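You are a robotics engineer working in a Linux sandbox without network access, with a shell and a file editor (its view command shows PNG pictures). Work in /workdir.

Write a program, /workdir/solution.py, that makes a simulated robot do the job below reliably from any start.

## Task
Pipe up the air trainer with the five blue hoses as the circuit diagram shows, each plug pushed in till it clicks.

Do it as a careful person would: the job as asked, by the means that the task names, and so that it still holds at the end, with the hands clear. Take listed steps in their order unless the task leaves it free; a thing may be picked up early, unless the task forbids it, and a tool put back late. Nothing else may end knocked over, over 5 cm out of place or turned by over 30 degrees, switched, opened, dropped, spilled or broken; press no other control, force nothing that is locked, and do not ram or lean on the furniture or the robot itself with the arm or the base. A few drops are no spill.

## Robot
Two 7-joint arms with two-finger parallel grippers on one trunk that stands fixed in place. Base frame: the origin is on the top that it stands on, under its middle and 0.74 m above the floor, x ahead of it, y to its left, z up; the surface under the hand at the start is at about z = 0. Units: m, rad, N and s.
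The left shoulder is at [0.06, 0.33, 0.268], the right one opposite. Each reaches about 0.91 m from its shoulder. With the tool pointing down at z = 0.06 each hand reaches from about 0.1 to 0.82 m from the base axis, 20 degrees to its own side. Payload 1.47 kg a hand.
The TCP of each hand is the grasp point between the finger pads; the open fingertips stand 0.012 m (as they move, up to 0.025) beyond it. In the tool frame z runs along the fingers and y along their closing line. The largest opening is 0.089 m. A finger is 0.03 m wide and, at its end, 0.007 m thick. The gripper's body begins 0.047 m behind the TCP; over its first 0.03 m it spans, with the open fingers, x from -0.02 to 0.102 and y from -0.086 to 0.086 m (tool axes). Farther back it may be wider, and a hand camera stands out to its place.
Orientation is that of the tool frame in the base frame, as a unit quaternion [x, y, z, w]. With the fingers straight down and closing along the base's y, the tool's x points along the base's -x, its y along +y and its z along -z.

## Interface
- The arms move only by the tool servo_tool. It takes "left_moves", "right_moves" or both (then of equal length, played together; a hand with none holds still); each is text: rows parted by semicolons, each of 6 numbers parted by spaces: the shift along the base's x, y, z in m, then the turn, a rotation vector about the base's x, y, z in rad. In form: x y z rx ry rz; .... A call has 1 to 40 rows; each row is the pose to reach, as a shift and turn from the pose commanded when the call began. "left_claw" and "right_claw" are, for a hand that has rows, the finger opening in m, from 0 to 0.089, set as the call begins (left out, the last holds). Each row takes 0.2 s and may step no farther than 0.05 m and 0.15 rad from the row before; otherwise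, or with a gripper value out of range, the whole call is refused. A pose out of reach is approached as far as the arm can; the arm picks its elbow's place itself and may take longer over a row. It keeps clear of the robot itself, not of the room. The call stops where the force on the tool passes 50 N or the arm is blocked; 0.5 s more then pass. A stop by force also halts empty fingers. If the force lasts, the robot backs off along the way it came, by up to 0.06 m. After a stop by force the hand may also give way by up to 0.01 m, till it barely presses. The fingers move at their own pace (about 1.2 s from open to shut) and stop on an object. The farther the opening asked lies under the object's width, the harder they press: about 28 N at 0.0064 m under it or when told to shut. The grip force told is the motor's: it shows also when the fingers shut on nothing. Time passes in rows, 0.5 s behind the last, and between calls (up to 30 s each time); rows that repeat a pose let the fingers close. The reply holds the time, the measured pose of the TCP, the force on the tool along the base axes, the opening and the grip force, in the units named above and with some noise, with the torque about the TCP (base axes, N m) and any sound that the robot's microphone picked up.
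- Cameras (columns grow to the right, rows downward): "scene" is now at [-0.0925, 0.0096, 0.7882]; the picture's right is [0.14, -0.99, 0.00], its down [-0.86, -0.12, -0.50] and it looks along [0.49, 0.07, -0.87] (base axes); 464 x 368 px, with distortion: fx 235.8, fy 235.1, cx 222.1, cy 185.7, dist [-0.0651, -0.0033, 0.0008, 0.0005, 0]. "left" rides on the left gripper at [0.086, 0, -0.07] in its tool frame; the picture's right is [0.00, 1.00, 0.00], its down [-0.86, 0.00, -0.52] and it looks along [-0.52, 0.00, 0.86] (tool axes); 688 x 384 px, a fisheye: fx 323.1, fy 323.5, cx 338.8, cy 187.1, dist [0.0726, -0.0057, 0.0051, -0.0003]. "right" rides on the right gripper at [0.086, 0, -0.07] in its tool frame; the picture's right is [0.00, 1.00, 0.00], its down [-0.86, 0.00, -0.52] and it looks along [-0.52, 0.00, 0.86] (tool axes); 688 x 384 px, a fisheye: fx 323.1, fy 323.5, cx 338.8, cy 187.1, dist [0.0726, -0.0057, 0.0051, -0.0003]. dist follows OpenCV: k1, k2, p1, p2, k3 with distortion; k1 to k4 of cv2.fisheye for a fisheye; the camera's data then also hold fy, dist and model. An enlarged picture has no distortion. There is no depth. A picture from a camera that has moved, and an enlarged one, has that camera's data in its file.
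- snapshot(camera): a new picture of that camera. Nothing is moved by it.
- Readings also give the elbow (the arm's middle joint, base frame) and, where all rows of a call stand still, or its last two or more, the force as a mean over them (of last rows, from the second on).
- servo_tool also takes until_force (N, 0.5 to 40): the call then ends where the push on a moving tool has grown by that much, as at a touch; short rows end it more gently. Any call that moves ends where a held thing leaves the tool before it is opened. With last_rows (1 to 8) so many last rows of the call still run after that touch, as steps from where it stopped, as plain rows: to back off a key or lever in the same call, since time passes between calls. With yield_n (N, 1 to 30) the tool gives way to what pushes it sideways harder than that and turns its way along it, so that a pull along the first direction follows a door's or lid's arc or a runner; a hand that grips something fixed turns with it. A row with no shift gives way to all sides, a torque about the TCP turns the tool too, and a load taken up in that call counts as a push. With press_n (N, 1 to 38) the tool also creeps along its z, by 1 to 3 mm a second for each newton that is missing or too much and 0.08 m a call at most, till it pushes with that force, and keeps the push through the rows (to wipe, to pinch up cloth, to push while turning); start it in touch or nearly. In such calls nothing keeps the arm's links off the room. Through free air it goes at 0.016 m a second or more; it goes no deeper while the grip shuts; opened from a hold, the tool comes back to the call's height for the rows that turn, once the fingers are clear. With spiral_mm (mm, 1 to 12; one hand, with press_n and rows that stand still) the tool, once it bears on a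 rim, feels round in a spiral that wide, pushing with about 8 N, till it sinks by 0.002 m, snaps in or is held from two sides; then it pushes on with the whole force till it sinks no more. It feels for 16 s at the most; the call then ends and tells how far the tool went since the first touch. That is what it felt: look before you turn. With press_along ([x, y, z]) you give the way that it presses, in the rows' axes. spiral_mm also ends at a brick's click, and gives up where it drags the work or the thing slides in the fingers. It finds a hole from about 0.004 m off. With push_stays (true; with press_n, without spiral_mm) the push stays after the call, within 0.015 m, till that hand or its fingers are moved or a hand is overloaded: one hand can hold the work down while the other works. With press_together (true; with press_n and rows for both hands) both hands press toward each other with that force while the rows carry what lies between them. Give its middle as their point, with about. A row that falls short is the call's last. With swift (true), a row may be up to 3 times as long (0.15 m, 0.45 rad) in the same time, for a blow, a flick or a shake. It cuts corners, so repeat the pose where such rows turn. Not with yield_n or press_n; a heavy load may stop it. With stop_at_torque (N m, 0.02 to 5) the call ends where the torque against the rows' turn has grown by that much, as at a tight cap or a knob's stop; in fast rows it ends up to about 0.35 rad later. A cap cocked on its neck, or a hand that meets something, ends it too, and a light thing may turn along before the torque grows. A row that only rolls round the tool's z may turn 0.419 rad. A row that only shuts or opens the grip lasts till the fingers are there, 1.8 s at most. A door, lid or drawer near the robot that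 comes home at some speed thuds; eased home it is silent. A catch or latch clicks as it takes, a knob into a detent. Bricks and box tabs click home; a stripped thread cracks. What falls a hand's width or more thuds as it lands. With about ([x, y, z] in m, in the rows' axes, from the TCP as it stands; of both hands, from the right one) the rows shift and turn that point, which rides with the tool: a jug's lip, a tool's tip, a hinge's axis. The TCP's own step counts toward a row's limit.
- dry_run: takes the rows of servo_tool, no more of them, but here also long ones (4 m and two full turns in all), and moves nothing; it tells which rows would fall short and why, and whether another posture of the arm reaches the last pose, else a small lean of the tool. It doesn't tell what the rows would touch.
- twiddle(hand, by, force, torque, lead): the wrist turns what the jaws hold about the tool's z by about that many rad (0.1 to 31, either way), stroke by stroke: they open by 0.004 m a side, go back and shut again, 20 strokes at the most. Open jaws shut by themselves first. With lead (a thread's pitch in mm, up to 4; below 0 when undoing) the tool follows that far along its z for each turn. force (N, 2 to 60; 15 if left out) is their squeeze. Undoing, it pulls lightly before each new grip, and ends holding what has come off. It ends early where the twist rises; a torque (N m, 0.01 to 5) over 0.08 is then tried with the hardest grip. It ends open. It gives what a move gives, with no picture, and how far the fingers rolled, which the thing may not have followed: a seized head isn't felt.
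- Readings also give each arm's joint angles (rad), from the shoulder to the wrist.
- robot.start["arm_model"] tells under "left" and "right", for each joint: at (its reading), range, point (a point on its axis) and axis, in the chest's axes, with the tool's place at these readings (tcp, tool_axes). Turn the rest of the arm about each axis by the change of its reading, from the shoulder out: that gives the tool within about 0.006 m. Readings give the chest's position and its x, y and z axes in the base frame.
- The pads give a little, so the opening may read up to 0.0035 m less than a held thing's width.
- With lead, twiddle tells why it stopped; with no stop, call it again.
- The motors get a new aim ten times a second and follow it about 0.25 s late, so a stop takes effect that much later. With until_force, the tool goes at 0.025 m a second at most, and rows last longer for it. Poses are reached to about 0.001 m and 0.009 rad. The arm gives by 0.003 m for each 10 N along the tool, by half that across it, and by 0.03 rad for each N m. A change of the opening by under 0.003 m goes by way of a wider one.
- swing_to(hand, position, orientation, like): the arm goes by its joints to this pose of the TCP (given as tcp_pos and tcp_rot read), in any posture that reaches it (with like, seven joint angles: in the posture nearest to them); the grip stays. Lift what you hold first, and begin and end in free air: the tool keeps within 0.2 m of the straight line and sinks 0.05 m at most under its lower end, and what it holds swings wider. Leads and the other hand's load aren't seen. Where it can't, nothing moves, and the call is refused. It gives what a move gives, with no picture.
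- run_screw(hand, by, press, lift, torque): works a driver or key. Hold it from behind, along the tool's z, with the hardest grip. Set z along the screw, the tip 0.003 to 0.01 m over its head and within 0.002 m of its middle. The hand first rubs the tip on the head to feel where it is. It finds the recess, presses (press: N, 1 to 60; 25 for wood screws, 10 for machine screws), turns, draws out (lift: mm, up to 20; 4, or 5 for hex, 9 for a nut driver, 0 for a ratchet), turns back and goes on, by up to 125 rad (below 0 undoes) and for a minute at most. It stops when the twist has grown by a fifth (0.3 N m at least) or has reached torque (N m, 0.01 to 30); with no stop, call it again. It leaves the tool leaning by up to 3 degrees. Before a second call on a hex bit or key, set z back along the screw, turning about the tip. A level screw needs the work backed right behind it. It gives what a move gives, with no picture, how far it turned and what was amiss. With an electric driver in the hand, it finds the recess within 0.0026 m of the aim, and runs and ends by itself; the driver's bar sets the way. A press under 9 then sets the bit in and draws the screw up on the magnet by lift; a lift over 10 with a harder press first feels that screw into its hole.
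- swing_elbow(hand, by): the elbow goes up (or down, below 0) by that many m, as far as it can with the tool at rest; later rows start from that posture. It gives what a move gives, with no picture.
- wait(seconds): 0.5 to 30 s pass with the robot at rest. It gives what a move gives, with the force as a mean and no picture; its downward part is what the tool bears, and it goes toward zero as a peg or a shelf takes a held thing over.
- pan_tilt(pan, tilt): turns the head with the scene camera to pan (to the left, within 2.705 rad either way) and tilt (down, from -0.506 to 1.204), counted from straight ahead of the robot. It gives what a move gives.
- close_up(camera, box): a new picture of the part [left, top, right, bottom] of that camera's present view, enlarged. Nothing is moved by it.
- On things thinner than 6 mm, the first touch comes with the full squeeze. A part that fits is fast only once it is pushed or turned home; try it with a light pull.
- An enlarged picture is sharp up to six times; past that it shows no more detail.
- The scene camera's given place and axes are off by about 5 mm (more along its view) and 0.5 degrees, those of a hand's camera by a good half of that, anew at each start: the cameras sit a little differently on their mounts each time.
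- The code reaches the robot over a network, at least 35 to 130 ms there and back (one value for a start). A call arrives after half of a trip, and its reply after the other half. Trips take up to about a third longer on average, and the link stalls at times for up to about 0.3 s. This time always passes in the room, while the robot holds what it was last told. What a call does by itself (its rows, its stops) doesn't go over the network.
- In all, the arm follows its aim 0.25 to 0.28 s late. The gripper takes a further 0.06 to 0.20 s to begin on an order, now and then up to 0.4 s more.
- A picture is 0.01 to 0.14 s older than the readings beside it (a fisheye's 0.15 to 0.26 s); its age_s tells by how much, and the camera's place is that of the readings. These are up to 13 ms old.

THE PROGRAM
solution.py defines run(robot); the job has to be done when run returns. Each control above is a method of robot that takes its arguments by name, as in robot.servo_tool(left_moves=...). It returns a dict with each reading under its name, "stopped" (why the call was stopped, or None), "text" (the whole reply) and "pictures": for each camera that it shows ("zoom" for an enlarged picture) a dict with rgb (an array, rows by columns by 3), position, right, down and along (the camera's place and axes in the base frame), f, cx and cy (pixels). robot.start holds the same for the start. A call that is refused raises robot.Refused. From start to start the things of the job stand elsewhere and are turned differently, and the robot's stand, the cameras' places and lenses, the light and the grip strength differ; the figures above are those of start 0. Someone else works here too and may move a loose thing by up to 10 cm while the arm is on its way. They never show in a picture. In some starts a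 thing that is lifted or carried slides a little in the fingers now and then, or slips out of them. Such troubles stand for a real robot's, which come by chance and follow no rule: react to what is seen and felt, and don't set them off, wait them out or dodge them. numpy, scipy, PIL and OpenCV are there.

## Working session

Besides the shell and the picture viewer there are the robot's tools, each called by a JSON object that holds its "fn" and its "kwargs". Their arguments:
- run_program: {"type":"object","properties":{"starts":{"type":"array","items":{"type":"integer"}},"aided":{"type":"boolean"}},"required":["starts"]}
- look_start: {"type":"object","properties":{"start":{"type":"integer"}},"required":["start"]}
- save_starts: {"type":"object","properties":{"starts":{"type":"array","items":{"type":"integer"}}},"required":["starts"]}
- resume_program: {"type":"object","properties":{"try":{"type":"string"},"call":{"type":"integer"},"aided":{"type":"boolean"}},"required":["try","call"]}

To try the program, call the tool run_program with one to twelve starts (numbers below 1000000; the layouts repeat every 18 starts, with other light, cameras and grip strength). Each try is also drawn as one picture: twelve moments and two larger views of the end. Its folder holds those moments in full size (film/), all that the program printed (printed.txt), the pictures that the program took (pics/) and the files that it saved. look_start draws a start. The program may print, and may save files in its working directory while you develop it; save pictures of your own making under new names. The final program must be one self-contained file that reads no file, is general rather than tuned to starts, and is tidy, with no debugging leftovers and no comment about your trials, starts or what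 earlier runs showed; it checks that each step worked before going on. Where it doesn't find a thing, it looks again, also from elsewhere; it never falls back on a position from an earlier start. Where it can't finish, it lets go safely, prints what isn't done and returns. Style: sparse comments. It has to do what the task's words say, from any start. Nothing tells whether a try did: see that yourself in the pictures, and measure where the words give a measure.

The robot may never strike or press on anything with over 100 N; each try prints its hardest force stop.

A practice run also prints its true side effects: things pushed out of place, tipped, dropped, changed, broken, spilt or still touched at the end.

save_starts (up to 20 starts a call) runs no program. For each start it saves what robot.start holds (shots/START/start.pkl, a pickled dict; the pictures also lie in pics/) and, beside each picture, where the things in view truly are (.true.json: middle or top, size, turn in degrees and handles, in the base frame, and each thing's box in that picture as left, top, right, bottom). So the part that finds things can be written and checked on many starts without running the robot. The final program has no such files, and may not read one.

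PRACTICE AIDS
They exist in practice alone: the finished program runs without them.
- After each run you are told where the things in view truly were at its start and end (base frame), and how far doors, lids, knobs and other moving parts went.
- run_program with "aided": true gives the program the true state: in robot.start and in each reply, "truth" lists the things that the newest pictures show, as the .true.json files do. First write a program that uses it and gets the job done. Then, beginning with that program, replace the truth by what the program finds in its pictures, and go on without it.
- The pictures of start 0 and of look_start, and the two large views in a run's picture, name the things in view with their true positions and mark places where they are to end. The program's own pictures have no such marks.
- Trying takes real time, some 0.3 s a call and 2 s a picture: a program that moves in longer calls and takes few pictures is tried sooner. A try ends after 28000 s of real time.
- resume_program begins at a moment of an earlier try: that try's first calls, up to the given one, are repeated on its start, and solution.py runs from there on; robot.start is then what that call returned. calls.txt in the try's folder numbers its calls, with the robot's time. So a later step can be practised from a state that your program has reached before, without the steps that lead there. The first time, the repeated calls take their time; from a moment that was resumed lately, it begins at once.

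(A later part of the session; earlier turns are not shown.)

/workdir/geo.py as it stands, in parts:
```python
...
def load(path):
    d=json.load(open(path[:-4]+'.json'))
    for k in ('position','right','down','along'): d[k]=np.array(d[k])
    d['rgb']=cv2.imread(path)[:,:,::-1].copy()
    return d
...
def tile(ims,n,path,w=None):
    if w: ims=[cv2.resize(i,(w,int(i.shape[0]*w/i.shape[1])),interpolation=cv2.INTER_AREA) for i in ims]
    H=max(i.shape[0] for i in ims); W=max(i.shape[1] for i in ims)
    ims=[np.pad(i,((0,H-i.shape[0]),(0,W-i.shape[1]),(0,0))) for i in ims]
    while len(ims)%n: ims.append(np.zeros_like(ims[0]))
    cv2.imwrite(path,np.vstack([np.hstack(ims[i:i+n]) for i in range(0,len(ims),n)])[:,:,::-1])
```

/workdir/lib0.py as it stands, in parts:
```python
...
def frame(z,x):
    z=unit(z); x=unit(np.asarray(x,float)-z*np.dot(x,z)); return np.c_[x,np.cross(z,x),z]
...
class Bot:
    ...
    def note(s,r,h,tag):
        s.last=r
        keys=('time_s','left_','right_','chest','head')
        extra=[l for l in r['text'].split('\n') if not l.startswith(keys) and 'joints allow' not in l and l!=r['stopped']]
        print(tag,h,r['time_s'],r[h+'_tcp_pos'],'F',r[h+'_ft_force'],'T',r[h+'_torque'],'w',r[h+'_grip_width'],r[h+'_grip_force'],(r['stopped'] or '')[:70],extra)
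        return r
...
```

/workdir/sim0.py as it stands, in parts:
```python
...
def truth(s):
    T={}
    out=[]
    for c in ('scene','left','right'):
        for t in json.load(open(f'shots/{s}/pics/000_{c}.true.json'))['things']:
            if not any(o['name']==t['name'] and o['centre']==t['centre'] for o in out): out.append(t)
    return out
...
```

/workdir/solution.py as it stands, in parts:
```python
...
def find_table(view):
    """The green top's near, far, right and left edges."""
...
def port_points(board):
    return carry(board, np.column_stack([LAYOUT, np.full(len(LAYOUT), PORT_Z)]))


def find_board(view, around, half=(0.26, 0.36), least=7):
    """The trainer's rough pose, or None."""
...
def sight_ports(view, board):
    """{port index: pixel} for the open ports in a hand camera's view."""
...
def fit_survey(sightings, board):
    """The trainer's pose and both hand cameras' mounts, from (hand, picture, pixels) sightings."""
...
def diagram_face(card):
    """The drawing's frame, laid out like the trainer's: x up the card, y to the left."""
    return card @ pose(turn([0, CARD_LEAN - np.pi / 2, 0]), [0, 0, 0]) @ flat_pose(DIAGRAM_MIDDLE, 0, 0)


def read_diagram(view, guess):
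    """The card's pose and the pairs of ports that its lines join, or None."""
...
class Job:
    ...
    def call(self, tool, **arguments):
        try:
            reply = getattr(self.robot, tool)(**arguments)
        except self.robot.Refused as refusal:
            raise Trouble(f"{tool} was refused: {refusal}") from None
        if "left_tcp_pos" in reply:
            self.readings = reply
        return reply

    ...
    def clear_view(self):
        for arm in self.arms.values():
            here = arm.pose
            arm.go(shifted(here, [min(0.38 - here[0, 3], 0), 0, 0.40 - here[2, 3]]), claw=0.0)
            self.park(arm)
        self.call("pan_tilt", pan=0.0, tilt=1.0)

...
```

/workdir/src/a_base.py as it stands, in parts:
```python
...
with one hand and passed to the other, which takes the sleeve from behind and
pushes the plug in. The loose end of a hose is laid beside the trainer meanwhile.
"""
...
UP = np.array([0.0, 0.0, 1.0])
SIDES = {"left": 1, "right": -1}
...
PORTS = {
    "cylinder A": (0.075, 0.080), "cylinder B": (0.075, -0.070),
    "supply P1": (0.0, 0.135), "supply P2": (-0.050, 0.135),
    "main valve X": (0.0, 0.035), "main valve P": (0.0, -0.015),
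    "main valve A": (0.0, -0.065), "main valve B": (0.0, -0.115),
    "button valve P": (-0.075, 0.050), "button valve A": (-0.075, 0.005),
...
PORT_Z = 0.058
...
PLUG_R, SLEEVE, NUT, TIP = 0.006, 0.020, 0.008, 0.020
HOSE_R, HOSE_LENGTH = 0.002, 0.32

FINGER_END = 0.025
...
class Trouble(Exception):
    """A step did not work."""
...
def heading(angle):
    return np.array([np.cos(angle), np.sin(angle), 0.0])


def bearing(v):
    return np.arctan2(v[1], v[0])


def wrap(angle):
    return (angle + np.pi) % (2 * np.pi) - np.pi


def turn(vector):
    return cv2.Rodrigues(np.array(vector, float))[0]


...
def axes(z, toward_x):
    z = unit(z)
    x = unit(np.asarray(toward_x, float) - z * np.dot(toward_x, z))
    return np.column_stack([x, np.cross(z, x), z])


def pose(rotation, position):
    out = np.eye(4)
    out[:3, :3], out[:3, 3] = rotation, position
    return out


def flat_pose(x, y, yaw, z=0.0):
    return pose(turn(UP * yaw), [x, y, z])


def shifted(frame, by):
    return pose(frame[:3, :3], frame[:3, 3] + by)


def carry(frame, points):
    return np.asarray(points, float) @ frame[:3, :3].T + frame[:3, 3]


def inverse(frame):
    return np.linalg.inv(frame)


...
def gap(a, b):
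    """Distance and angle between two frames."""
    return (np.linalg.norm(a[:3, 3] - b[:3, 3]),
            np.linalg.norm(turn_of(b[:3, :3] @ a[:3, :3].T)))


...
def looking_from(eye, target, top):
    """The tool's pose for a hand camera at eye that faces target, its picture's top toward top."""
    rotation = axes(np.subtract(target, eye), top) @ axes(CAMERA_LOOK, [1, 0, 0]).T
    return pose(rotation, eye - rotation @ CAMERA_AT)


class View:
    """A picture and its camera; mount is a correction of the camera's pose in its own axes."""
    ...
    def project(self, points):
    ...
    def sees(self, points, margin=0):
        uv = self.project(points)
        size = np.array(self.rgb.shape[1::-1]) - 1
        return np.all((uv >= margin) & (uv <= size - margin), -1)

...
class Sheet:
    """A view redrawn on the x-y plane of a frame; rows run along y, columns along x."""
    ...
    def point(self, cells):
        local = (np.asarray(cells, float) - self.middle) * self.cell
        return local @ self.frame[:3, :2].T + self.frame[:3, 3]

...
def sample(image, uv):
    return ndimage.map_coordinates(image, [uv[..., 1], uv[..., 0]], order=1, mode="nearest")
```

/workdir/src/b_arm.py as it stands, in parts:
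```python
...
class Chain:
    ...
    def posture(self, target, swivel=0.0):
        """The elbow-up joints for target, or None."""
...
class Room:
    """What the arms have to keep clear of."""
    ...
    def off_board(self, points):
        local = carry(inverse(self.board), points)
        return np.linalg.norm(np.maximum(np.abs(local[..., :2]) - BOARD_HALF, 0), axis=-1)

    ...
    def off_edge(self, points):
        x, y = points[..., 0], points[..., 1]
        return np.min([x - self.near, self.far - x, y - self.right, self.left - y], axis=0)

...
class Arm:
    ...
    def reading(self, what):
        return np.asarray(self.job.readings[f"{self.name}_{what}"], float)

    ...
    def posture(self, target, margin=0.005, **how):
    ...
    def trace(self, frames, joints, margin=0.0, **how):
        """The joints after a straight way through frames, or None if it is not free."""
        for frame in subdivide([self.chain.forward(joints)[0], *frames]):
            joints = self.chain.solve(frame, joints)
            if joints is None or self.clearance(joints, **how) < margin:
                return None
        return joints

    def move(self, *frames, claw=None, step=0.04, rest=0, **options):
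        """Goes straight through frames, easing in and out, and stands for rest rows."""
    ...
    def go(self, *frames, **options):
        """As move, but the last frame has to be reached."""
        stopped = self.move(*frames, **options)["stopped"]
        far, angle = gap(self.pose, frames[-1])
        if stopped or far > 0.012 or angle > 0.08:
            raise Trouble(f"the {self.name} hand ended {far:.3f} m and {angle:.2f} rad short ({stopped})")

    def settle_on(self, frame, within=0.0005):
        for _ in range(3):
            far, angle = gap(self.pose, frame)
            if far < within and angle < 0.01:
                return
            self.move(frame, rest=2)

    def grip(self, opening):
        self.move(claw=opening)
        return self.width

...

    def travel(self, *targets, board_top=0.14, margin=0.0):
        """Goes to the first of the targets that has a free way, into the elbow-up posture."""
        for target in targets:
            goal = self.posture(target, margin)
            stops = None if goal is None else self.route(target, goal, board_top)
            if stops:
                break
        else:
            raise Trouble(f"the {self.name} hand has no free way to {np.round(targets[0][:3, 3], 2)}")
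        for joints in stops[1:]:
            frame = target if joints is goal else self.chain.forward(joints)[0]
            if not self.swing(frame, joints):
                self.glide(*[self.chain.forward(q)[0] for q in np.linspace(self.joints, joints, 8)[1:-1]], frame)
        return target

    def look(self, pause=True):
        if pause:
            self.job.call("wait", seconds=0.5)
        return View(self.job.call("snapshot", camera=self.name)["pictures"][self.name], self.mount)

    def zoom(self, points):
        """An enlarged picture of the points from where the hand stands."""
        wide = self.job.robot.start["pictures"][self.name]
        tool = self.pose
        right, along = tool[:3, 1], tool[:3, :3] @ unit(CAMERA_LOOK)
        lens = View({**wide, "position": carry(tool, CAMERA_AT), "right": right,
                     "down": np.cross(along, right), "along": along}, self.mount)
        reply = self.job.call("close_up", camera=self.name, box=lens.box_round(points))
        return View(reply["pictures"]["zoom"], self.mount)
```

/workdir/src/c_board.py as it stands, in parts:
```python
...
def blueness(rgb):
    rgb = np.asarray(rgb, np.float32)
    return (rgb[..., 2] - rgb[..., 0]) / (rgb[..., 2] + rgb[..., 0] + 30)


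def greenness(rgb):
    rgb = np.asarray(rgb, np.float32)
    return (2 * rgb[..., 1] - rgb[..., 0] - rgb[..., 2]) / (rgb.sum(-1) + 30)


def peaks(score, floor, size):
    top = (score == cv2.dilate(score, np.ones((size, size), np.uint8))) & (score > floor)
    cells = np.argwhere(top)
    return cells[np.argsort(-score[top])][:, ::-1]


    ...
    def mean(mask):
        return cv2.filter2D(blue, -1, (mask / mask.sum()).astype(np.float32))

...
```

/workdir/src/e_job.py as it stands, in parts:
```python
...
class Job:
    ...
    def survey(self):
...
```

View /workdir/tmp/a.png

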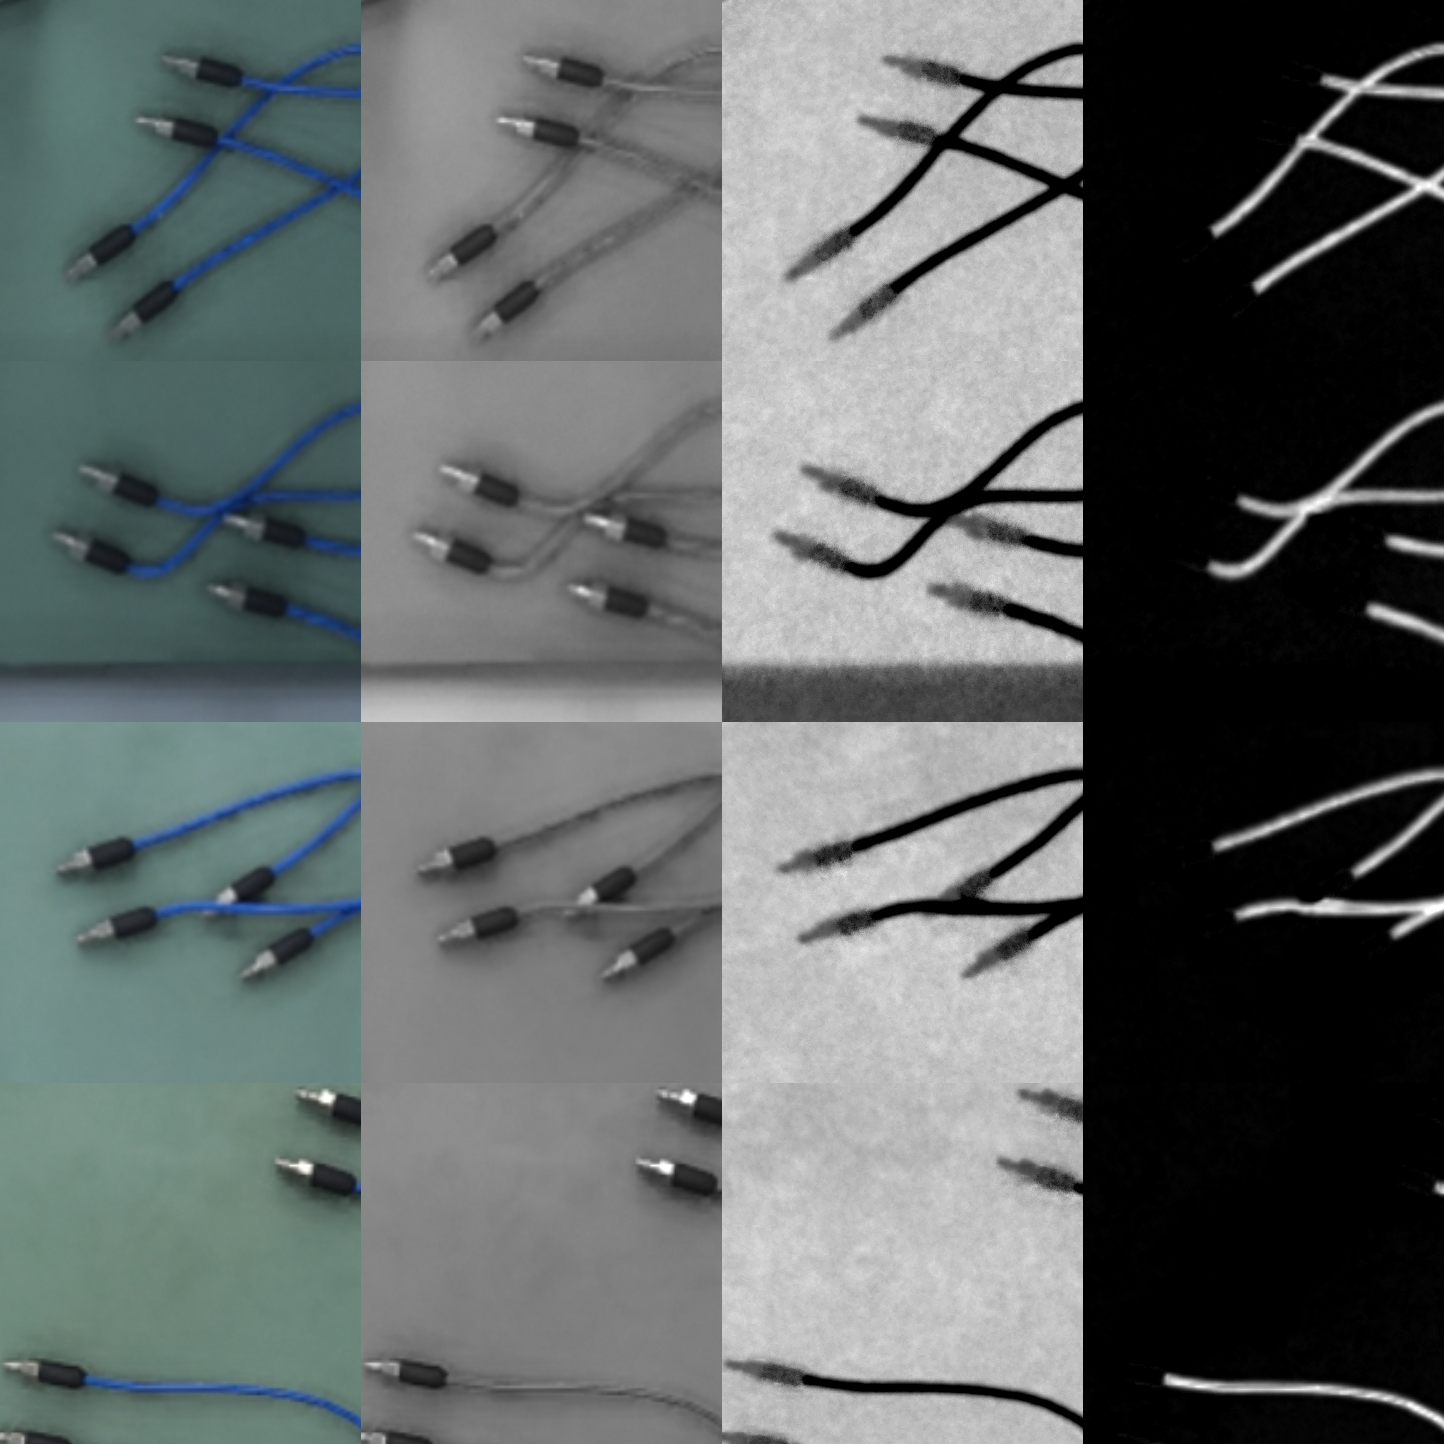

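```bash
cd /workdir && cat > src/d_plugs.py <<'E'
# ---------------------------------------------------------------- plugs and hoses

def ramp(value, low, high):
    return np.clip((value - low) / (high - low), 0, 1)


def surface(stations, radii, across=7):
    """Samples of a round part: place along the axis, across the line of sight and toward the eye."""
    side = np.linspace(-0.92, 0.92, across)
    return np.array([[x, r * s, r * np.sqrt(1 - s * s)] for x, r in zip(stations, radii) for s in side])


SHAPES = {
    "sleeve": surface(np.linspace(-0.0195, -0.0005, 11), [0.004, 0.0055] + [PLUG_R] * 9),
    "metal": surface(np.linspace(0.0005, 0.0195, 11), [0.0054] * 4 + [0.0028] * 7, 5),
    "hose": surface(np.linspace(-0.028, -0.021, 5), [0.0013] * 5, 3),
}


class Tones:
    """How much each pixel of a view looks like a plug's sleeve, its metal or a hose."""

    def __init__(self, view):
        self.view = view
        rgb = view.rgb.astype(np.float32)
        green, light = cv2.GaussianBlur(greenness(rgb), (0, 0), 0.8), rgb.mean(-1)
        table = green > 0.75 * np.percentile(green, 90)
        shade = (cv2.GaussianBlur(light * table, (0, 0), 30) + 0.01 * np.median(light[table])) / (
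            cv2.GaussianBlur(table.astype(np.float32), (0, 0), 30) + 0.01)
        hose = ramp(blueness(rgb) - np.median(blueness(rgb[table])), 0.08, 0.36)
        sleeve = ramp(light / shade, 0.75, 0.38) * (1 - hose)
        metal = ramp(green / np.median(green[table]), 0.9, 0.35) * (1 - hose) * ramp(light / shade, 0.4, 0.6)
        self.maps = {"sleeve": sleeve, "metal": metal, "hose": hose}

    def read(self, what, points):
        return sample(self.maps[what], self.view.project(points))

    def match(self, centres, ways):
        """For plugs at centres that point along ways: how well sleeve, metal and hose fit."""
        across = np.cross(ways, self.view.eye - centres)
        across /= np.linalg.norm(across, axis=-1, keepdims=True)
        basis = np.stack([ways, across, np.cross(across, ways)], -2)
        return np.array([self.read(what, centres[..., None, :] + shape @ basis).mean(-1)
                         for what, shape in SHAPES.items()])

    def refine(self, plug):
        """The best fit of a lying plug near plug, or None if it is poor."""
        def parts(x):
            return self.match(np.array([x[0], x[1], PLUG_R]), heading(x[2]))

        start = np.array([*plug[:2, 3], bearing(plug[:3, 0])])
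        simplex = start + np.vstack([np.zeros(3), np.diag([0.002, 0.002, 0.15])])
        best = minimize(lambda x: -parts(x) @ [2, 1, 0.4], start, method="Nelder-Mead",
                        options={"initial_simplex": simplex, "xatol": 1e-4, "fatol": 1e-4}).x
        plug = flat_pose(*best, PLUG_R)
        beside = [self.read("sleeve", carry(plug, [[x, y, 0] for x in (-0.015, -0.01, -0.005)])).mean()
                  for y in (-0.011, 0.011)]
        return plug if np.all(parts(best) > [0.6, 0.25, 0.35]) and min(beside) < 0.5 else None

    def plugs(self, around, half):
        """The plugs that lie within half of around."""
        sheet = Sheet(self.view, flat_pose(*around[:2], 0, PLUG_R), half, 0.001)
        dark, hose = (self.read(what, sheet.points).astype(np.float32) * sheet.seen for what in ("sleeve", "hose"))
        blobs = cv2.GaussianBlur(dark, (0, 0), 4) - cv2.GaussianBlur(dark, (0, 0), 12)
        near_hose = cv2.dilate(hose, np.ones((37, 37), np.uint8)) > 0.6
        ways = np.array([heading(a) for a in np.linspace(-np.pi, np.pi, 36, endpoint=False)])
        found = []
        for spot in sheet.point(peaks(blobs * near_hose, 0.15, 11)[:40]):
            centres = spot + ways * SLEEVE / 2
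            best = np.argmax(np.prod(self.match(centres, ways) + 0.1, axis=0))
            plug = self.refine(flat_pose(*centres[best, :2], bearing(ways[best])))
            if plug is not None and all(gap(plug, other)[0] > 0.008 for other in found):
                found.append(plug)
        return found

    def follow(self, plug):
        """The course of the hose behind a lying plug, a point every TRACE_STEP."""
        course = [carry(plug, [-SLEEVE, 0, HOSE_R - PLUG_R])]
        angle, bends = bearing(-plug[:3, 0]), np.linspace(-0.6, 0.6, 25)
        reach = np.linspace(0.003, 0.012, 4)[:, None]
        while len(course) * TRACE_STEP < 1.2 * HOSE_LENGTH:
            ways = np.array([heading(angle + bend) for bend in bends])
            blue = self.read("hose", course[-1] + ways[:, None] * reach)
            best = np.argmax(blue.mean(1) - 0.4 * bends ** 2)
            if blue[best].max() < 0.4 or not self.view.sees(course[-1]):
                break
            angle += bends[best]
            course.append(course[-1] + ways[best] * TRACE_STEP)
        return np.array(course)

    def clutter(self, frame, xs, ys):
        """How much of a hose or a sleeve shows at these places of a frame."""
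        points = carry(frame, [[x, y, 0] for x in xs for y in ys])
        return np.maximum(self.read("hose", points), self.read("sleeve", points)).max()


E
sed -i 's/^HOSE_R, HOSE_LENGTH = 0.002, 0.32/HOSE_R, HOSE_LENGTH, TRACE_STEP = 0.002, 0.32, 0.005/' src/a_base.py
cat > t2.py <<'E'
exec(open('sim0.py').read())
from geo import load,tile
ims=[]
for s in (7,17,1,2):
    d=f'runs/011_start{s}'
    sv=pickle.load(open(d+'/survey.pkl','rb'))
    fs=sorted(glob.glob(d+'/pics/*left.png')+glob.glob(d+'/pics/*right.png'))
    tr=np.array([t['centre'][:2]+[t['yaw']] for t in truth(s) if t['name']=='hose plug'])
    for f in fs[-4:]:
        side=1 if 'left' in f else -1
        v=View(load(f),sv['mounts']['left' if 'left' in f else 'right'])
        t=time.time(); T=Tones(v); ps=T.plugs((0.3,side*0.35),(0.45,0.35)); im=v.rgb.copy(); out=[]
        for p in ps:
            k=np.argmin(np.linalg.norm(tr[:,:2]-p[:2,3],axis=1)); e=(p[:2,3]-tr[k,:2])
            c=T.follow(p)
            out.append('%.1f,%.1f,%.0f L%.2f'%(e@p[:2,0]*1000,e@p[:2,1]*1000,(np.degrees(bearing(p[:3,0]))-tr[k,2])%180-90,len(c)*TRACE_STEP))
            cv2.polylines(im,[v.project(c).astype(np.int32)],False,(255,255,0),1)
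            cv2.line(im,*[tuple(int(x) for x in v.project(carry(p,[a,0,0]))) for a in (0,0.03)],(255,0,0),1)
        print(s,side,round(time.time()-t,2),out)
        if f in (fs[-4],fs[-2]): ims.append(im)
tile(ims,2,'tmp/a.png')
E
python3 t2.py
```

```text
7 1 1.93 ['-1.2,1.1,14 L0.35', '-0.6,-0.0,-1 L0.39', '-2.3,0.1,-0 L0.35', '-2.1,0.2,-0 L0.35']
7 1 2.15 ['-4.3,-0.9,0 L0.35', '-4.3,-0.6,1 L0.35', '-1.8,-0.1,-2 L0.35', '-2.8,1.1,11 L0.35']
7 -1 2.16 ['-1.1,0.1,-0 L0.35', '-0.4,-1.2,-1 L0.35', '-1.8,0.2,0 L0.35', '-0.8,-1.5,-2 L0.35', '-1.9,-0.5,1 L0.35', '-1.5,-0.6,1 L0.35']
7 -1 2.48 ['-3.3,-0.2,0 L0.35', '-3.0,-0.3,1 L0.35', '-3.7,-1.1,2 L0.35', '-3.4,-1.5,2 L0.35', '-301.8,12.1,81 L0.01']
17 1 2.07 ['-1.8,-0.3,-2 L0.35', '-2.0,-0.3,0 L0.35', '-1.9,-0.4,-1 L0.35', '-1.3,-0.0,1 L0.35']
17 1 1.79 ['-2.9,-0.8,-2 L0.33', '-2.9,-1.0,-4 L0.35', '-3.0,-0.7,-0 L0.35', '-1.7,-0.5,-0 L0.35']
17 -1 2.01 ['-1.0,-1.6,1 L0.35', '0.0,-1.6,-2 L0.35', '-1.1,-0.9,1 L0.35', '-0.3,-1.7,-0 L0.35', '-1.0,-1.2,0 L0.35', '-1.3,-0.8,0 L0.35']
17 -1 3.07 ['-2.1,-1.0,2 L0.35', '-2.4,-2.0,1 L0.35', '-2.6,-1.4,-0 L0.35', '-2.1,-0.8,-0 L0.35', '-139.7,-197.6,11 L0.12', '-227.6,41.9,73 L0.10']
1 1 1.58 ['-1.2,-0.3,1 L0.35', '-0.9,-1.5,-1 L0.35', '-0.8,-0.6,0 L0.39', '-0.5,-0.5,0 L0.26']
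1 1 2.28 ['-1.2,-0.3,-1 L0.35', '-1.5,0.9,1 L0.35', '-1.7,0.1,0 L0.39', '-1.3,0.4,1 L0.27']
1 -1 1.75 ['-1.7,-2.3,0 L0.35', '0.2,-1.8,-2 L0.35', '0.8,-1.9,-1 L0.35', '-2.4,-0.9,-0 L0.39', '-2.4,-0.6,2 L0.28', '-2.2,-1.2,2 L0.35']
1 -1 2.36 ['24.4,6.3,-7 L0.06', '-4.5,-0.7,3 L0.35', '-4.3,-0.7,1 L0.39', '-3.8,-1.2,3 L0.35', '-129.2,-308.2,-8 L0.02']
2 1 1.48 ['0.2,-0.3,-1 L0.35', '-0.3,0.2,6 L0.35', '-1.0,-0.7,-1 L0.35', '-1.6,-0.3,-0 L0.35']
2 1 2.35 ['-2.2,-0.9,0 L0.35', '-2.4,-0.5,0 L0.35', '-0.5,-0.4,-1 L0.35', '-1.1,-0.0,7 L0.35']
2 -1 2.16 ['-1.0,-0.3,1 L0.35', '-1.0,-0.4,-0 L0.22', '-0.6,0.3,1 L0.35', '-0.4,-0.8,-1 L0.35', '-1.4,-0.0,-0 L0.05', '-0.4,-1.4,-1 L0.35']
2 -1 1.8 ['-2.9,-0.2,-2 L0.35', '-3.2,-0.1,-2 L0.35', '-2.7,-1.1,2 L0.35', '-2.2,-0.3,2 L0.35', '-0.7,0.1,2 L0.30', '-26.2,-57.2,-81 L0.30']
```

```bash
cd /workdir && python3 - <<'E'
s=open('src/d_plugs.py').read()
s=s.replace("""        near_hose = cv2.dilate(hose, np.ones((37, 37), np.uint8)) > 0.6
""","""        near_hose = cv2.dilate(hose, np.ones((37, 37), np.uint8)) > 0.6
        bulky = cv2.dilate(cv2.erode(cv2.blur(dark, (5, 5)), np.ones((21, 21))), np.ones((29, 29))) > 0.3
""").replace("blobs * near_hose, 0.15, 11)[:40]","blobs * near_hose * ~bulky, 0.25, 11)[:30]")
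s=s.replace("""            best = np.argmax(np.prod(self.match(centres, ways) + 0.1, axis=0))
            plug = self.refine(flat_pose(*centres[best, :2], bearing(ways[best])))
""","""            fits = np.prod(self.match(centres, ways), axis=0)
            best = np.argmax(fits)
            plug = self.refine(flat_pose(*centres[best, :2], bearing(ways[best]))) if fits[best] > 0.02 else None
""")
open('src/d_plugs.py','w').write(s)
E
python3 t2.py; python3 -m cProfile -s tottime t2.py | grep -A8 tottime
```

```text
7 1 1.74 ['-1.2,1.1,14 L0.35', '-0.6,-0.0,-1 L0.39', '-2.3,0.1,-0 L0.35', '-2.1,0.2,-0 L0.35']
7 1 1.79 ['-4.3,-0.9,0 L0.35', '-4.3,-0.6,1 L0.35', '-1.8,-0.1,-2 L0.35', '-2.8,1.1,11 L0.35']
7 -1 1.91 ['-1.1,0.1,-0 L0.35', '-0.4,-1.2,-1 L0.35', '-1.8,0.2,0 L0.35', '-0.8,-1.5,-2 L0.35', '-1.9,-0.5,1 L0.35', '-1.5,-0.6,1 L0.35']
7 -1 1.86 ['-3.3,-0.2,0 L0.35', '-3.0,-0.3,1 L0.35', '-3.7,-1.1,2 L0.35', '-3.4,-1.5,2 L0.35', '-301.8,12.1,81 L0.01']
17 1 1.42 ['-1.8,-0.3,-2 L0.35', '-2.0,-0.3,0 L0.35', '-1.9,-0.4,-1 L0.35', '-1.3,-0.0,1 L0.35']
17 1 1.45 ['-2.9,-0.8,-2 L0.33', '-2.9,-1.0,-4 L0.35', '-3.0,-0.7,-0 L0.35', '-1.7,-0.5,-0 L0.35']
17 -1 1.85 ['-1.0,-1.6,1 L0.35', '0.0,-1.6,-2 L0.35', '-1.1,-0.9,1 L0.35', '-0.3,-1.7,-0 L0.35', '-1.0,-1.2,0 L0.35', '-1.3,-0.8,0 L0.35']
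17 -1 2.13 ['-2.1,-1.0,2 L0.35', '-2.4,-2.0,1 L0.35', '-2.6,-1.4,-0 L0.35', '-2.1,-0.8,-0 L0.35', '-139.7,-197.6,11 L0.12', '-227.6,41.9,73 L0.10']
1 1 1.48 ['-1.2,-0.3,1 L0.35', '-0.9,-1.5,-1 L0.35', '-0.8,-0.6,0 L0.39', '-0.5,-0.5,0 L0.26']
1 1 1.53 ['-1.2,-0.3,-1 L0.35', '-1.5,0.9,1 L0.35', '-1.7,0.1,0 L0.39', '-1.3,0.4,1 L0.27']
1 -1 1.73 ['-1.7,-2.3,0 L0.35', '0.2,-1.8,-2 L0.35', '0.8,-1.9,-1 L0.35', '-2.4,-0.9,-0 L0.39', '-2.4,-0.6,2 L0.28', '-2.2,-1.2,2 L0.35']
1 -1 1.56 ['24.4,6.3,-7 L0.06', '-4.5,-0.7,3 L0.35', '-4.3,-0.7,1 L0.39', '-3.8,-1.2,3 L0.35', '-129.2,-308.2,-8 L0.02']
2 1 1.36 ['0.2,-0.3,-1 L0.35', '-0.3,0.2,6 L0.35', '-1.0,-0.7,-1 L0.35', '-1.6,-0.3,-0 L0.35']
2 1 1.71 ['-2.2,-0.9,0 L0.35', '-2.4,-0.5,0 L0.35', '-0.5,-0.4,-1 L0.35', '-1.1,-0.0,7 L0.35']
2 -1 1.58 ['-1.0,-0.3,1 L0.35', '-1.0,-0.4,-0 L0.22', '-0.6,0.3,1 L0.35', '-0.4,-0.8,-1 L0.35', '-1.4,-0.0,-0 L0.05', '-0.4,-1.4,-1 L0.35']
2 -1 1.47 ['-2.9,-0.2,-2 L0.35', '-3.2,-0.1,-2 L0.35', '-2.7,-1.1,2 L0.35', '-2.2,-0.3,2 L0.35', '-0.7,0.1,2 L0.30']
   ncalls  tottime  percall  cumtime  percall filename:lineno(function)
    35199    8.250    0.000   11.108    0.000 <string>:140(project)
    30047    2.888    0.000    2.888    0.000 {built-in method scipy.ndimage._nd_image.geometric_transform}
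    35199    2.145    0.000    2.805    0.000 _polynomial_impl.py:711(polyval)
       80    1.598    0.020    1.598    0.020 {GaussianBlur}
    58189    1.006    0.000    1.006    0.000 {method 'reduce' of 'numpy.ufunc' objects}
       32    0.906    0.028    1.028    0.032 <string>:184(point)
    16592    0.838    0.000    2.526    0.000 numeric.py:1556(cross)
     8296    0.818    0.000    9.982    0.001 <string>:38(match)
```

View /workdir/tmp/a.png

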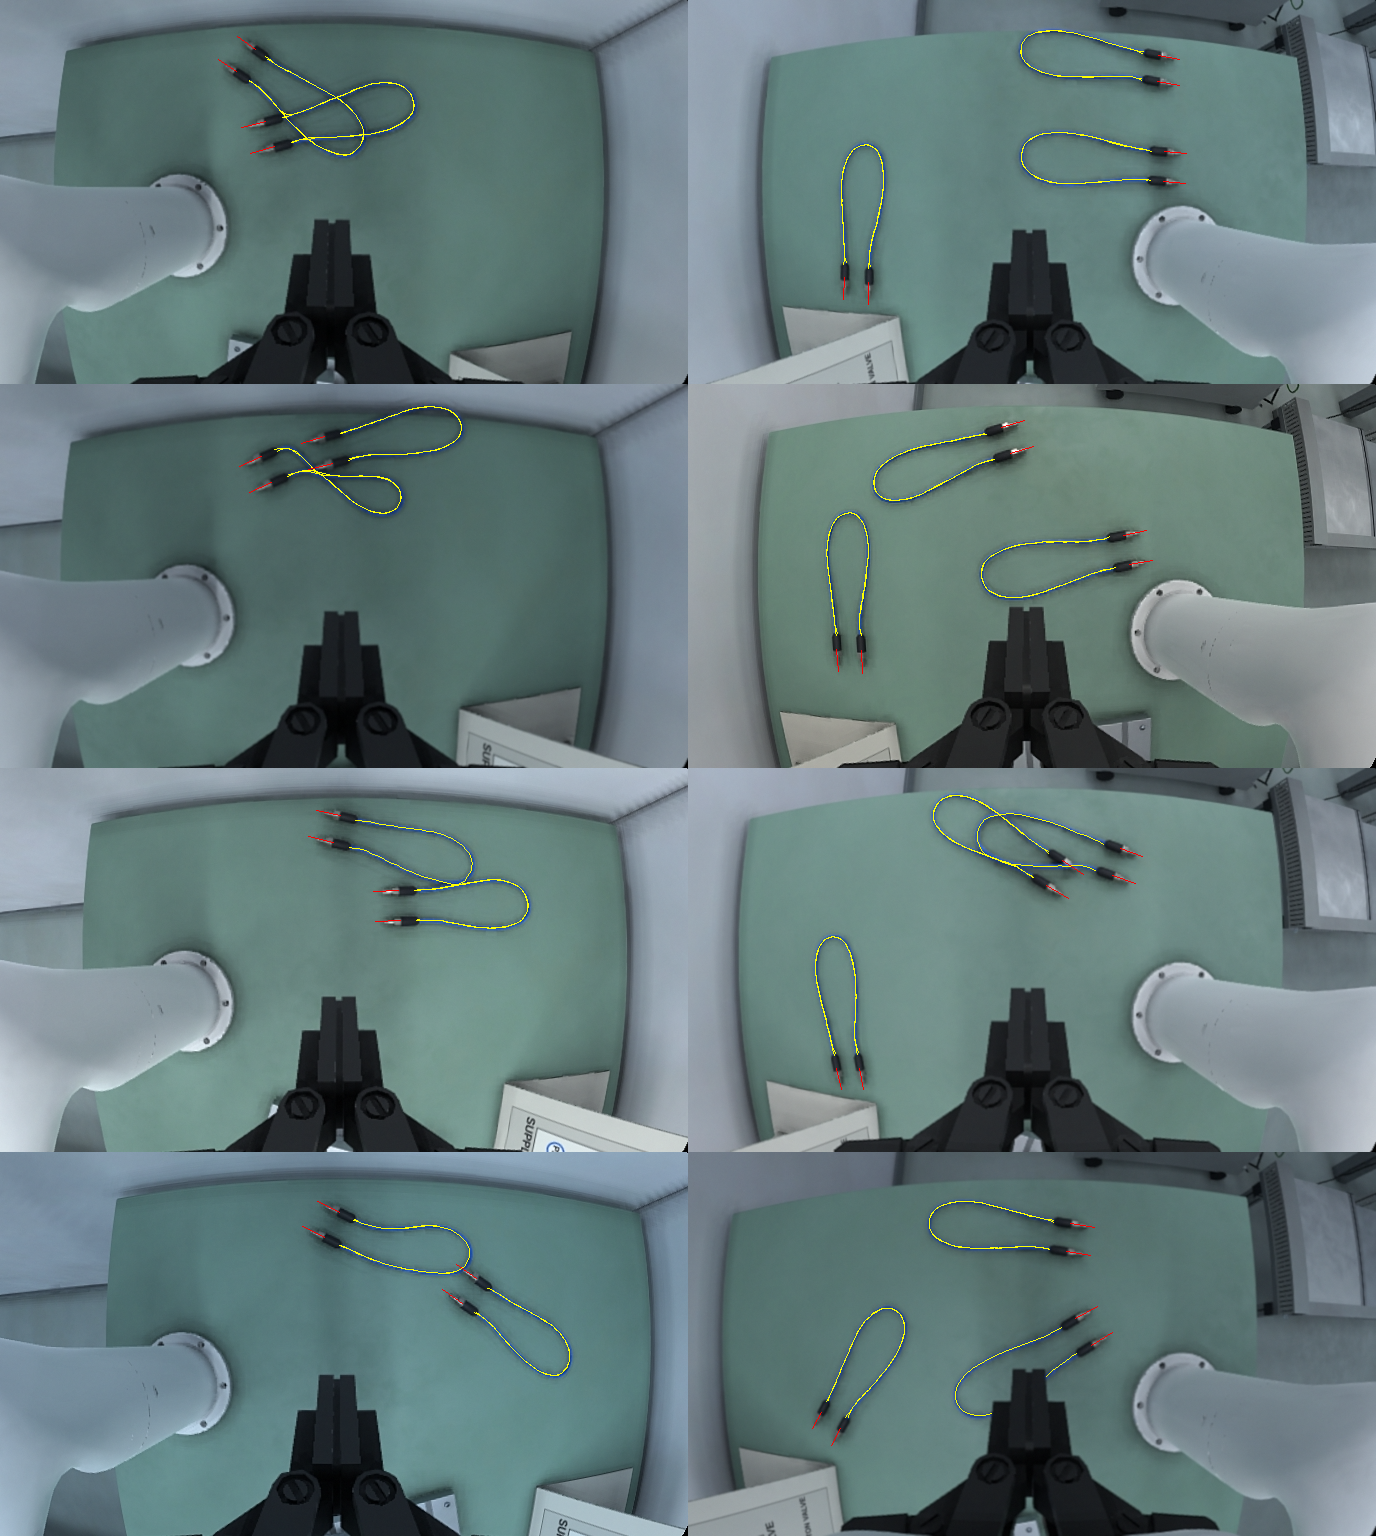

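```bash
cd /workdir && sed -i 's/^HOSE_R, HOSE_LENGTH, TRACE_STEP = 0.002, 0.32, 0.005/HOSE_R, HOSE_LENGTH, TRACE_STEP = 0.002, 0.34, 0.005/' src/a_base.py && cat > src/e_job.py <<'E'
# ---------------------------------------------------------------- the job

# The plug in the tool's frame: across the fingers by its nut, or sticking out of them by its sleeve.
BY_NUT = pose(np.diag([1.0, -1, -1]), [-0.0155, 0, FINGER_END + 0.0006 - PLUG_R])
BY_SLEEVE = pose(turn([0, 0.35 - np.pi / 2, 0]) @ BY_NUT[:3, :3], [0.006, 0, FINGER_END]) @ flat_pose(0.0055, 0, 0)
SEATED_Z = PORT_Z + NUT


def tool_for(plug, grip):
    return plug @ inverse(grip)


def backed(tool, by):
    return shifted(tool, -by * tool[:3, 2])


def upright(point, z, camera_side):
    """A plug that points down, over point."""
    return pose(axes(heading(camera_side), -UP), [point[0], point[1], z])


def corners(frame, half):
    return carry(frame, [[a * half[0], b * half[1], 0] for a in (-1, 1) for b in (-1, 1)])


def around(frame, size):
    return frame[:3, 3] + size * np.vstack([np.eye(3), -np.eye(3)])


def fan(middle, step, count):
    return [middle + step * k for k in sorted(range(-count, count + 1), key=abs)]


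class Loose:
    """A plug that lies on the table, with the course of its hose."""

    def __init__(self, tones, plug):
        self.plug, self.course = plug, tones.follow(plug)
        beside = np.arange(0.0105, 0.022, 0.002)
        self.hemmed = max(tones.clutter(plug, np.arange(0.002, 0.032, 0.002), [*beside, *-beside]),
                          tones.clutter(plug, np.arange(0.007, 0.032, 0.002), [-0.004, 0, 0.004])) > 0.6


class Job:
    def __init__(self, robot):
        self.robot, self.readings = robot, robot.start
        self.room = Room(find_table(View(robot.start["pictures"]["scene"])))
        self.arms = {name: Arm(self, name) for name in SIDES}
        self.arms["left"].other, self.arms["right"].other = self.arms["right"], self.arms["left"]
        self.wiring, self.ports, self.plugged = [], {}, set()
        self.lying = {name: [] for name in SIDES}

    def call(self, tool, **arguments):
        try:
            reply = getattr(self.robot, tool)(**arguments)
        except self.robot.Refused as refusal:
            dbg("refused", tool, refusal)
            raise Trouble(f"{tool} was refused: {refusal}") from None
        dbg_reply(self, tool, reply)
        if "left_tcp_pos" in reply:
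            self.readings = reply
        return reply

    def home(self, arm):
        y = min(0.40, self.room.left - 0.15) if arm.side > 0 else -0.42
        return pose(axes(-UP, [0, -arm.side, 0]), [0.30, y, 0.40])

    def park(self, arm):
        if gap(arm.pose, self.home(arm))[0] > 0.01:
            arm.travel(self.home(arm))

    # -------- looking round

    def scene_zoom(self, points):
        wide = View(self.call("snapshot", camera="scene")["pictures"]["scene"])
        uv = wide.project(points)
        box = np.clip([uv.min(0), uv.max(0)], 0, wide.rgb.shape[1::-1]).astype(int)
        return View(self.call("close_up", camera="scene", box=box.ravel().tolist())["pictures"]["zoom"])

    def clear_view(self):
        for arm in self.arms.values():
            here = arm.pose
            arm.go(shifted(here, [min(0.38 - here[0, 3], 0), 0, 0.40 - here[2, 3]]), claw=0.0)
            self.park(arm)
        self.call("pan_tilt", pan=0.0, tilt=1.0)

    def survey(self):
        self.clear_view()
        self.room = Room(find_table(View(self.call("snapshot", camera="scene")["pictures"]["scene"])))
        room = self.room
        middle = (room.left + room.right) / 2
        view = self.scene_zoom(corners(flat_pose(0.28, middle, 0, PORT_Z), (0.22, 0.26)))
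        room.board = find_board(view, (0.28, middle))
        guess = flat_pose(room.far - 0.23, middle, 0)
        view = self.scene_zoom(corners(diagram_face(guess), (0.19, 0.3)))
        room.card, self.wiring = read_diagram(view, guess)
        self.calibrate()
        self.ports = dict(zip(PORTS, port_points(room.board)))

    def look_down(self, arm, spot, height, top, margin=0.02):
        """A picture from above spot, which shows clear of the fingers."""
        arm.travel(*[looking_from(spot + UP * height + heading(side) * aside, spot - heading(side) * 0.2 * height,
                                  heading(side)) for side in fan(top, 0.4, 5) for aside in (0, 0.06)], margin=margin)
        return arm.look()

    def calibrate(self):
        middle = self.room.board[:3, 3] + UP * PORT_Z
        sightings = []
        for arm in self.arms.values():
            out = bearing(middle - arm.chain.shoulder)
            for height, swing in ((0.30, 1.7), (0.19, 0.0), (0.24, -1.5)):
                view = self.look_down(arm, middle, height, out + swing * arm.side)
                sightings.append((arm.name, view.picture, sight_ports(view, self.room.board)))
            self.park(arm)
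        self.room.board, mounts, miss = fit_survey([s for s in sightings if s[2]], self.room.board)
        dbg("survey", [len(s[2]) for s in sightings], self.room.board[:2, 3], bearing(self.room.board[:3, 0]), miss)
        for name, mount in mounts.items():
            self.arms[name].mount = mount

    def loose_in(self, view, spot, half):
        tones, room = Tones(view), self.room
        found = [Loose(tones, plug) for plug in tones.plugs(spot, half)
                 if room.off_board(plug[:3, 3]) > 0 and room.off_edge(plug[:3, 3]) > -0.01]
        return [loose for loose in found if len(loose.course) > 5]

    def scan(self, arm, x=0.28, inward=0.22):
        y = (self.room.left if arm.side > 0 else self.room.right) - arm.side * inward
        top = UP[[0, 2, 1]] * arm.side
        eye = np.array([x, y, 0.38])
        arm.travel(*[looking_from(eye + [dx, 0, 0], eye * [1, 1, 0] + [dx, 0, 0], top) for dx in (0, 0.05, 0.1)])
        self.lying[arm.name] = self.loose_in(arm.look(), (0.33, y), (0.4, 0.28))
        dbg("scan", arm.name, [(l.plug[:2, 3], bearing(l.plug[:3, 0]), len(l.course), l.hemmed) for l in self.lying[arm.name]])
        return self.lying[arm.name]

    def tethered(self, loose):
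        return self.room.off_board(loose.course).min() == 0

    # -------- handling

    def pickable(self, arm, plug, margin=0.008):
        tool = tool_for(plug, BY_NUT)
        joints = arm.posture(backed(tool, 0.08), margin, with_other=False)
        return joints is not None and arm.trace([tool], joints, margin, with_other=False) is not None

    def pick(self, arm, plug):
        hover = backed(tool_for(plug, BY_NUT), 0.08)
        arm.travel(hover)
        arm.move(hover, claw=0.024, rest=2)
        seen = self.loose_in(arm.zoom(around(plug, 0.07)), plug[:3, 3], (0.03, 0.03))
        seen = [loose for loose in seen if gap(loose.plug, plug)[0] < 0.012 and gap(loose.plug, plug)[1] < 0.4]
        if not seen:
            raise Trouble("the plug is no longer where it was seen")
        plug = seen[0].plug
        dbg("pick", arm.name, plug[:2, 3], np.degrees(bearing(plug[:3, 0])), seen[0].hemmed)
        tool = tool_for(plug, BY_NUT)
        arm.go(backed(tool, 0.015))
        arm.go(tool, until_force=8, rest=1)
        width = arm.grip(0.0)
        dbg("picked", width, carry(inverse(tool), arm.pose[:3, 3]) * 1000)
        if not 0.008 < width < 0.0135:
            raise Trouble("the fingers missed the plug")
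        return inverse(arm.pose) @ plug

    def meeting(self, giver, spots, ways):
        """A plug's pose at which one hand can take it from the other."""
        taker = giver.other
        for way in ways:
            for spot in spots:
                plug = pose(turn(UP * way) @ turn([0, 0.52, 0]), spot)
                taken = tool_for(plug, BY_SLEEVE)
                wanted = ((giver, tool_for(plug, BY_NUT)), (taker, taken), (taker, backed(taken, 0.07)))
                if all(arm.posture(tool, 0.02, with_other=False) is not None for arm, tool in wanted):
                    return plug
        raise Trouble("there is no room to pass the plug")

    def hand_over(self, giver, plug):
        taker = giver.other
        giver.travel(tool_for(plug, BY_NUT), gently=True)
        taker.travel(backed(tool_for(plug, BY_SLEEVE), 0.07))
        plug = giver.pose @ BY_NUT
        tool = tool_for(plug, BY_SLEEVE)
        taker.move(backed(tool, 0.07), claw=0.03, rest=2)
        dbg_pics(giver, taker, plug)
        taker.go(backed(tool, 0.03))
        taker.go(tool, until_force=6, rest=1)
        width = taker.grip(0.0)
        dbg("taken", width, carry(inverse(tool), taker.pose[:3, 3]) * 1000)
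        if not 0.008 < width < 0.0135:
            raise Trouble("the second hand missed the plug")
        giver.grip(0.03)
        giver.go(backed(giver.pose, 0.08))
        giver.move(claw=0.0)
        self.park(giver)

    def insert(self, arm, name, camera_side):
        port = self.ports[name]

        def at(z):
            return tool_for(upright(port, z, camera_side), BY_SLEEVE)

        arm.go(at(PORT_Z + TIP + 0.008), rest=2)
        arm.settle_on(at(PORT_Z + TIP + 0.008))
        dbg_pics(arm, None, arm.pose @ BY_SLEEVE)
        reply = arm.move(at(SEATED_Z - 0.006), until_force=14, step=0.004)
        dbg("insert", name, "snap" in reply["text"], (arm.pose @ BY_SLEEVE)[:3, 3] - port, arm.reading("ft_force"), reply["stopped"])
        if "snap" not in reply["text"]:
            raise Trouble(f"the plug did not click into {name}")
        self.plugged.add(name)
        arm.grip(0.024)
        arm.go(shifted(arm.pose, UP * 0.03), until_force=8)
        arm.go(shifted(arm.pose, UP * 0.12))

    def landing(self, arm, pair):
        """The port of pair to begin with, and the way in which its hose is to trail off the board."""
        room, options = self.room, []
        others = np.vstack([[[9, 9, 0]]] + [loose.course for loose in self.lying[arm.name]])
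        for name in pair:
            for way in arm.side * np.arange(0.6, 2.3, 0.1):
                strip = self.ports[name] * [1, 1, 0] + heading(way) * np.array([[0.19], [0.23], [0.27]])
                free = np.linalg.norm(strip[:, None] - others, axis=-1).min()
                options.append((min(room.off_board(strip[0]), 0.09) + 0.5 * min(free, 0.06), name, way, strip))
        for score, name, way, strip in sorted(options, key=lambda option: -option[0]):
            if all(self.pickable(arm, flat_pose(*spot[:2], way, PLUG_R), 0.02) for spot in strip):
                dbg("landing", name, way, score)
                return name, way
        raise Trouble("there is no room for the hose's loose end")

    def first_end(self, pair, giver):
        taker = giver.other
        name, way = self.landing(taker, pair)
        port = self.ports[name]
        free = [loose for loose in self.scan(giver) if not self.tethered(loose)]
        ready = [loose for loose in free if not loose.hemmed and self.pickable(giver, loose.plug)]
        if not ready:
            raise Trouble("no plug lies ready")
        self.pick(giver, ready[0].plug)
        giver.go(shifted(giver.pose, UP * 0.38), step=0.03)
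        y = self.room.board[1, 3] + giver.side * 0.27
        spots = [[x, y - giver.side * inward, 0.42] for inward in (0, 0.05, 0.1) for x in (0.33, 0.38)]
        self.hand_over(giver, self.meeting(giver, spots, fan(giver.side * 1.4, 0.3, 2)))

        def at(out, z):
            return tool_for(upright(port + heading(way) * out, z, way + np.pi), BY_SLEEVE)

        taker.travel(at(0.20, 0.42), gently=True)
        taker.go(at(0.20, 0.27), rest=4)
        taker.go(at(0.20, 0.23), at(0.07, 0.135), at(0, 0.11), step=0.02)
        self.insert(taker, name, way + np.pi)
        return name, port * [1, 1, 0] + heading(way) * 0.23

    def second_end(self, first, name, giver, spot):
        taker, anchor, port = giver.other, self.ports[first], self.ports[name]
        giver.move(claw=0.0)
        view = self.look_down(giver, spot, 0.3, bearing(spot - anchor))
        found = [loose for loose in self.loose_in(view, spot, (0.2, 0.2)) if self.tethered(loose)]
        if not found:
            raise Trouble("the hose's loose end is not in view")
        plug = found[0].plug
        dbg("loose end", np.linalg.norm((plug[:3, 3] - anchor)[:2]), wrap(bearing(plug[:3, 0]) - bearing(spot - anchor)))
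        self.pick(giver, plug)
        way = bearing(plug[:3, 3] - anchor)
        giver.go(shifted(giver.pose, UP * 0.12 - heading(way) * 0.02), step=0.03)
        spots = [anchor * [1, 1, 0] + heading(way) * out + UP * 0.22 for out in (0.18, 0.14, 0.1)]
        self.hand_over(giver, self.meeting(giver, spots, fan(way, 0.3, 3)))
        for side in fan(bearing(self.room.board[:3, 0]), 0.3, 8):
            above, seated = (tool_for(upright(port, z, side), BY_SLEEVE) for z in (0.19, SEATED_Z))
            joints = taker.posture(above, 0.015)
            if joints is not None and taker.trace([seated], joints, 0.005, board_top=0.04) is not None:
                break
        taker.travel(above, gently=True)
        self.insert(taker, name, side)
        self.park(taker)

    def connect(self, pair, giver):
        first, spot = self.first_end(pair, giver)
        self.second_end(first, pair[1 - pair.index(first)], giver.other, spot)
        dbg_scene(self)


E
python3 - <<'E'
s=open('src/b_arm.py').read()
s=s.replace("def travel(self, *targets, board_top=0.14, margin=0.0):","def travel(self, *targets, board_top=0.14, margin=0.0, gently=False):")
s=s.replace("if not self.swing(frame, joints):","if gently or not self.swing(frame, joints):")
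open('src/b_arm.py','w').write(s)
E
cat > dbg.py <<'E'
import pickle
np.set_printoptions(precision=3, suppress=True, linewidth=200)
LOG = open("log.txt", "w")
STATE = {"n": 0}
def short(v):
    if isinstance(v, (float, np.floating)): return f"{v:.4f}".rstrip("0")
    if isinstance(v, np.ndarray): return "[" + " ".join(short(x) for x in v) + "]"
    if isinstance(v, (list, tuple)): return "(" + ", ".join(short(x) for x in v) + ")"
    return str(v)[:150]
def dbg(*a):
    print(f"#{STATE['n']}", *map(short, a), file=LOG, flush=True)
def dbg_reply(job, tool, reply):
    STATE["n"] += 1
    STATE["job"] = job
    heard = [l for l in reply["text"].split("\n") if "heard" in l]
    if reply.get("stopped") or heard: dbg("   ", tool, reply.get("time_s"), reply.get("stopped"), heard)
def dbg_save(job):
    r = job.room
    pickle.dump({"mounts": {n: a.mount for n, a in job.arms.items()}, "board": r.board, "card": r.card, "table": [r.near, r.far, r.right, r.left], "wiring": job.wiring}, open("survey.pkl", "wb"))
def dbg_pics(a, b, plug):
    for arm in (a, b):
        if arm is not None:
            v = arm.zoom(around(plug, 0.035))
            pickle.dump({"view": v.picture, "mount": arm.mount, "plug": plug, "tool": arm.pose, "width": arm.width}, open(f"hand_{STATE['n']:04d}_{'hover' if b is None else 'giver' if arm is a else 'taker'}.pkl", "wb"))
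def dbg_scene(job):
    job.scene_zoom(corners(shifted(job.room.board, UP * PORT_Z), (0.2, 0.28)))


E
cat > exp.py <<'E'
def run(robot):
    job=Job(robot)
    job.survey(); dbg_save(job)
    L,R=job.arms['left'],job.arms['right']
    job.scan(L); job.park(L)
    W={frozenset(p):p for p in job.wiring}
    for key,giver in (('main valve X',R),('supply P2',R),('cylinder A',L),('cylinder B',L),('supply P1',R)):
        job.connect([p for p in job.wiring if key in p][0],giver)
E
cat > build.sh <<'E'
#!/bin/bash
cat src/[a-e]_*.py dbg.py ${1:-src/f_run.py} > solution.py && python3 -m py_compile solution.py
E
./build.sh exp.py; python3 -c "
exec(open('sim0.py').read()); print(BY_SLEEVE.round(4)); print(upright([0,0],0,0))"
```

```text
[[ 0.3429  0.      0.9394  0.0079]
 [ 0.     -1.      0.      0.    ]
 [ 0.9394  0.     -0.3429  0.0302]
 [ 0.      0.      0.      1.    ]]
[[-0.  0.  1.  0.]
 [-0.  1.  0.  0.]
 [-1.  0.  0.  0.]
 [ 0.  0.  0.  1.]]
```

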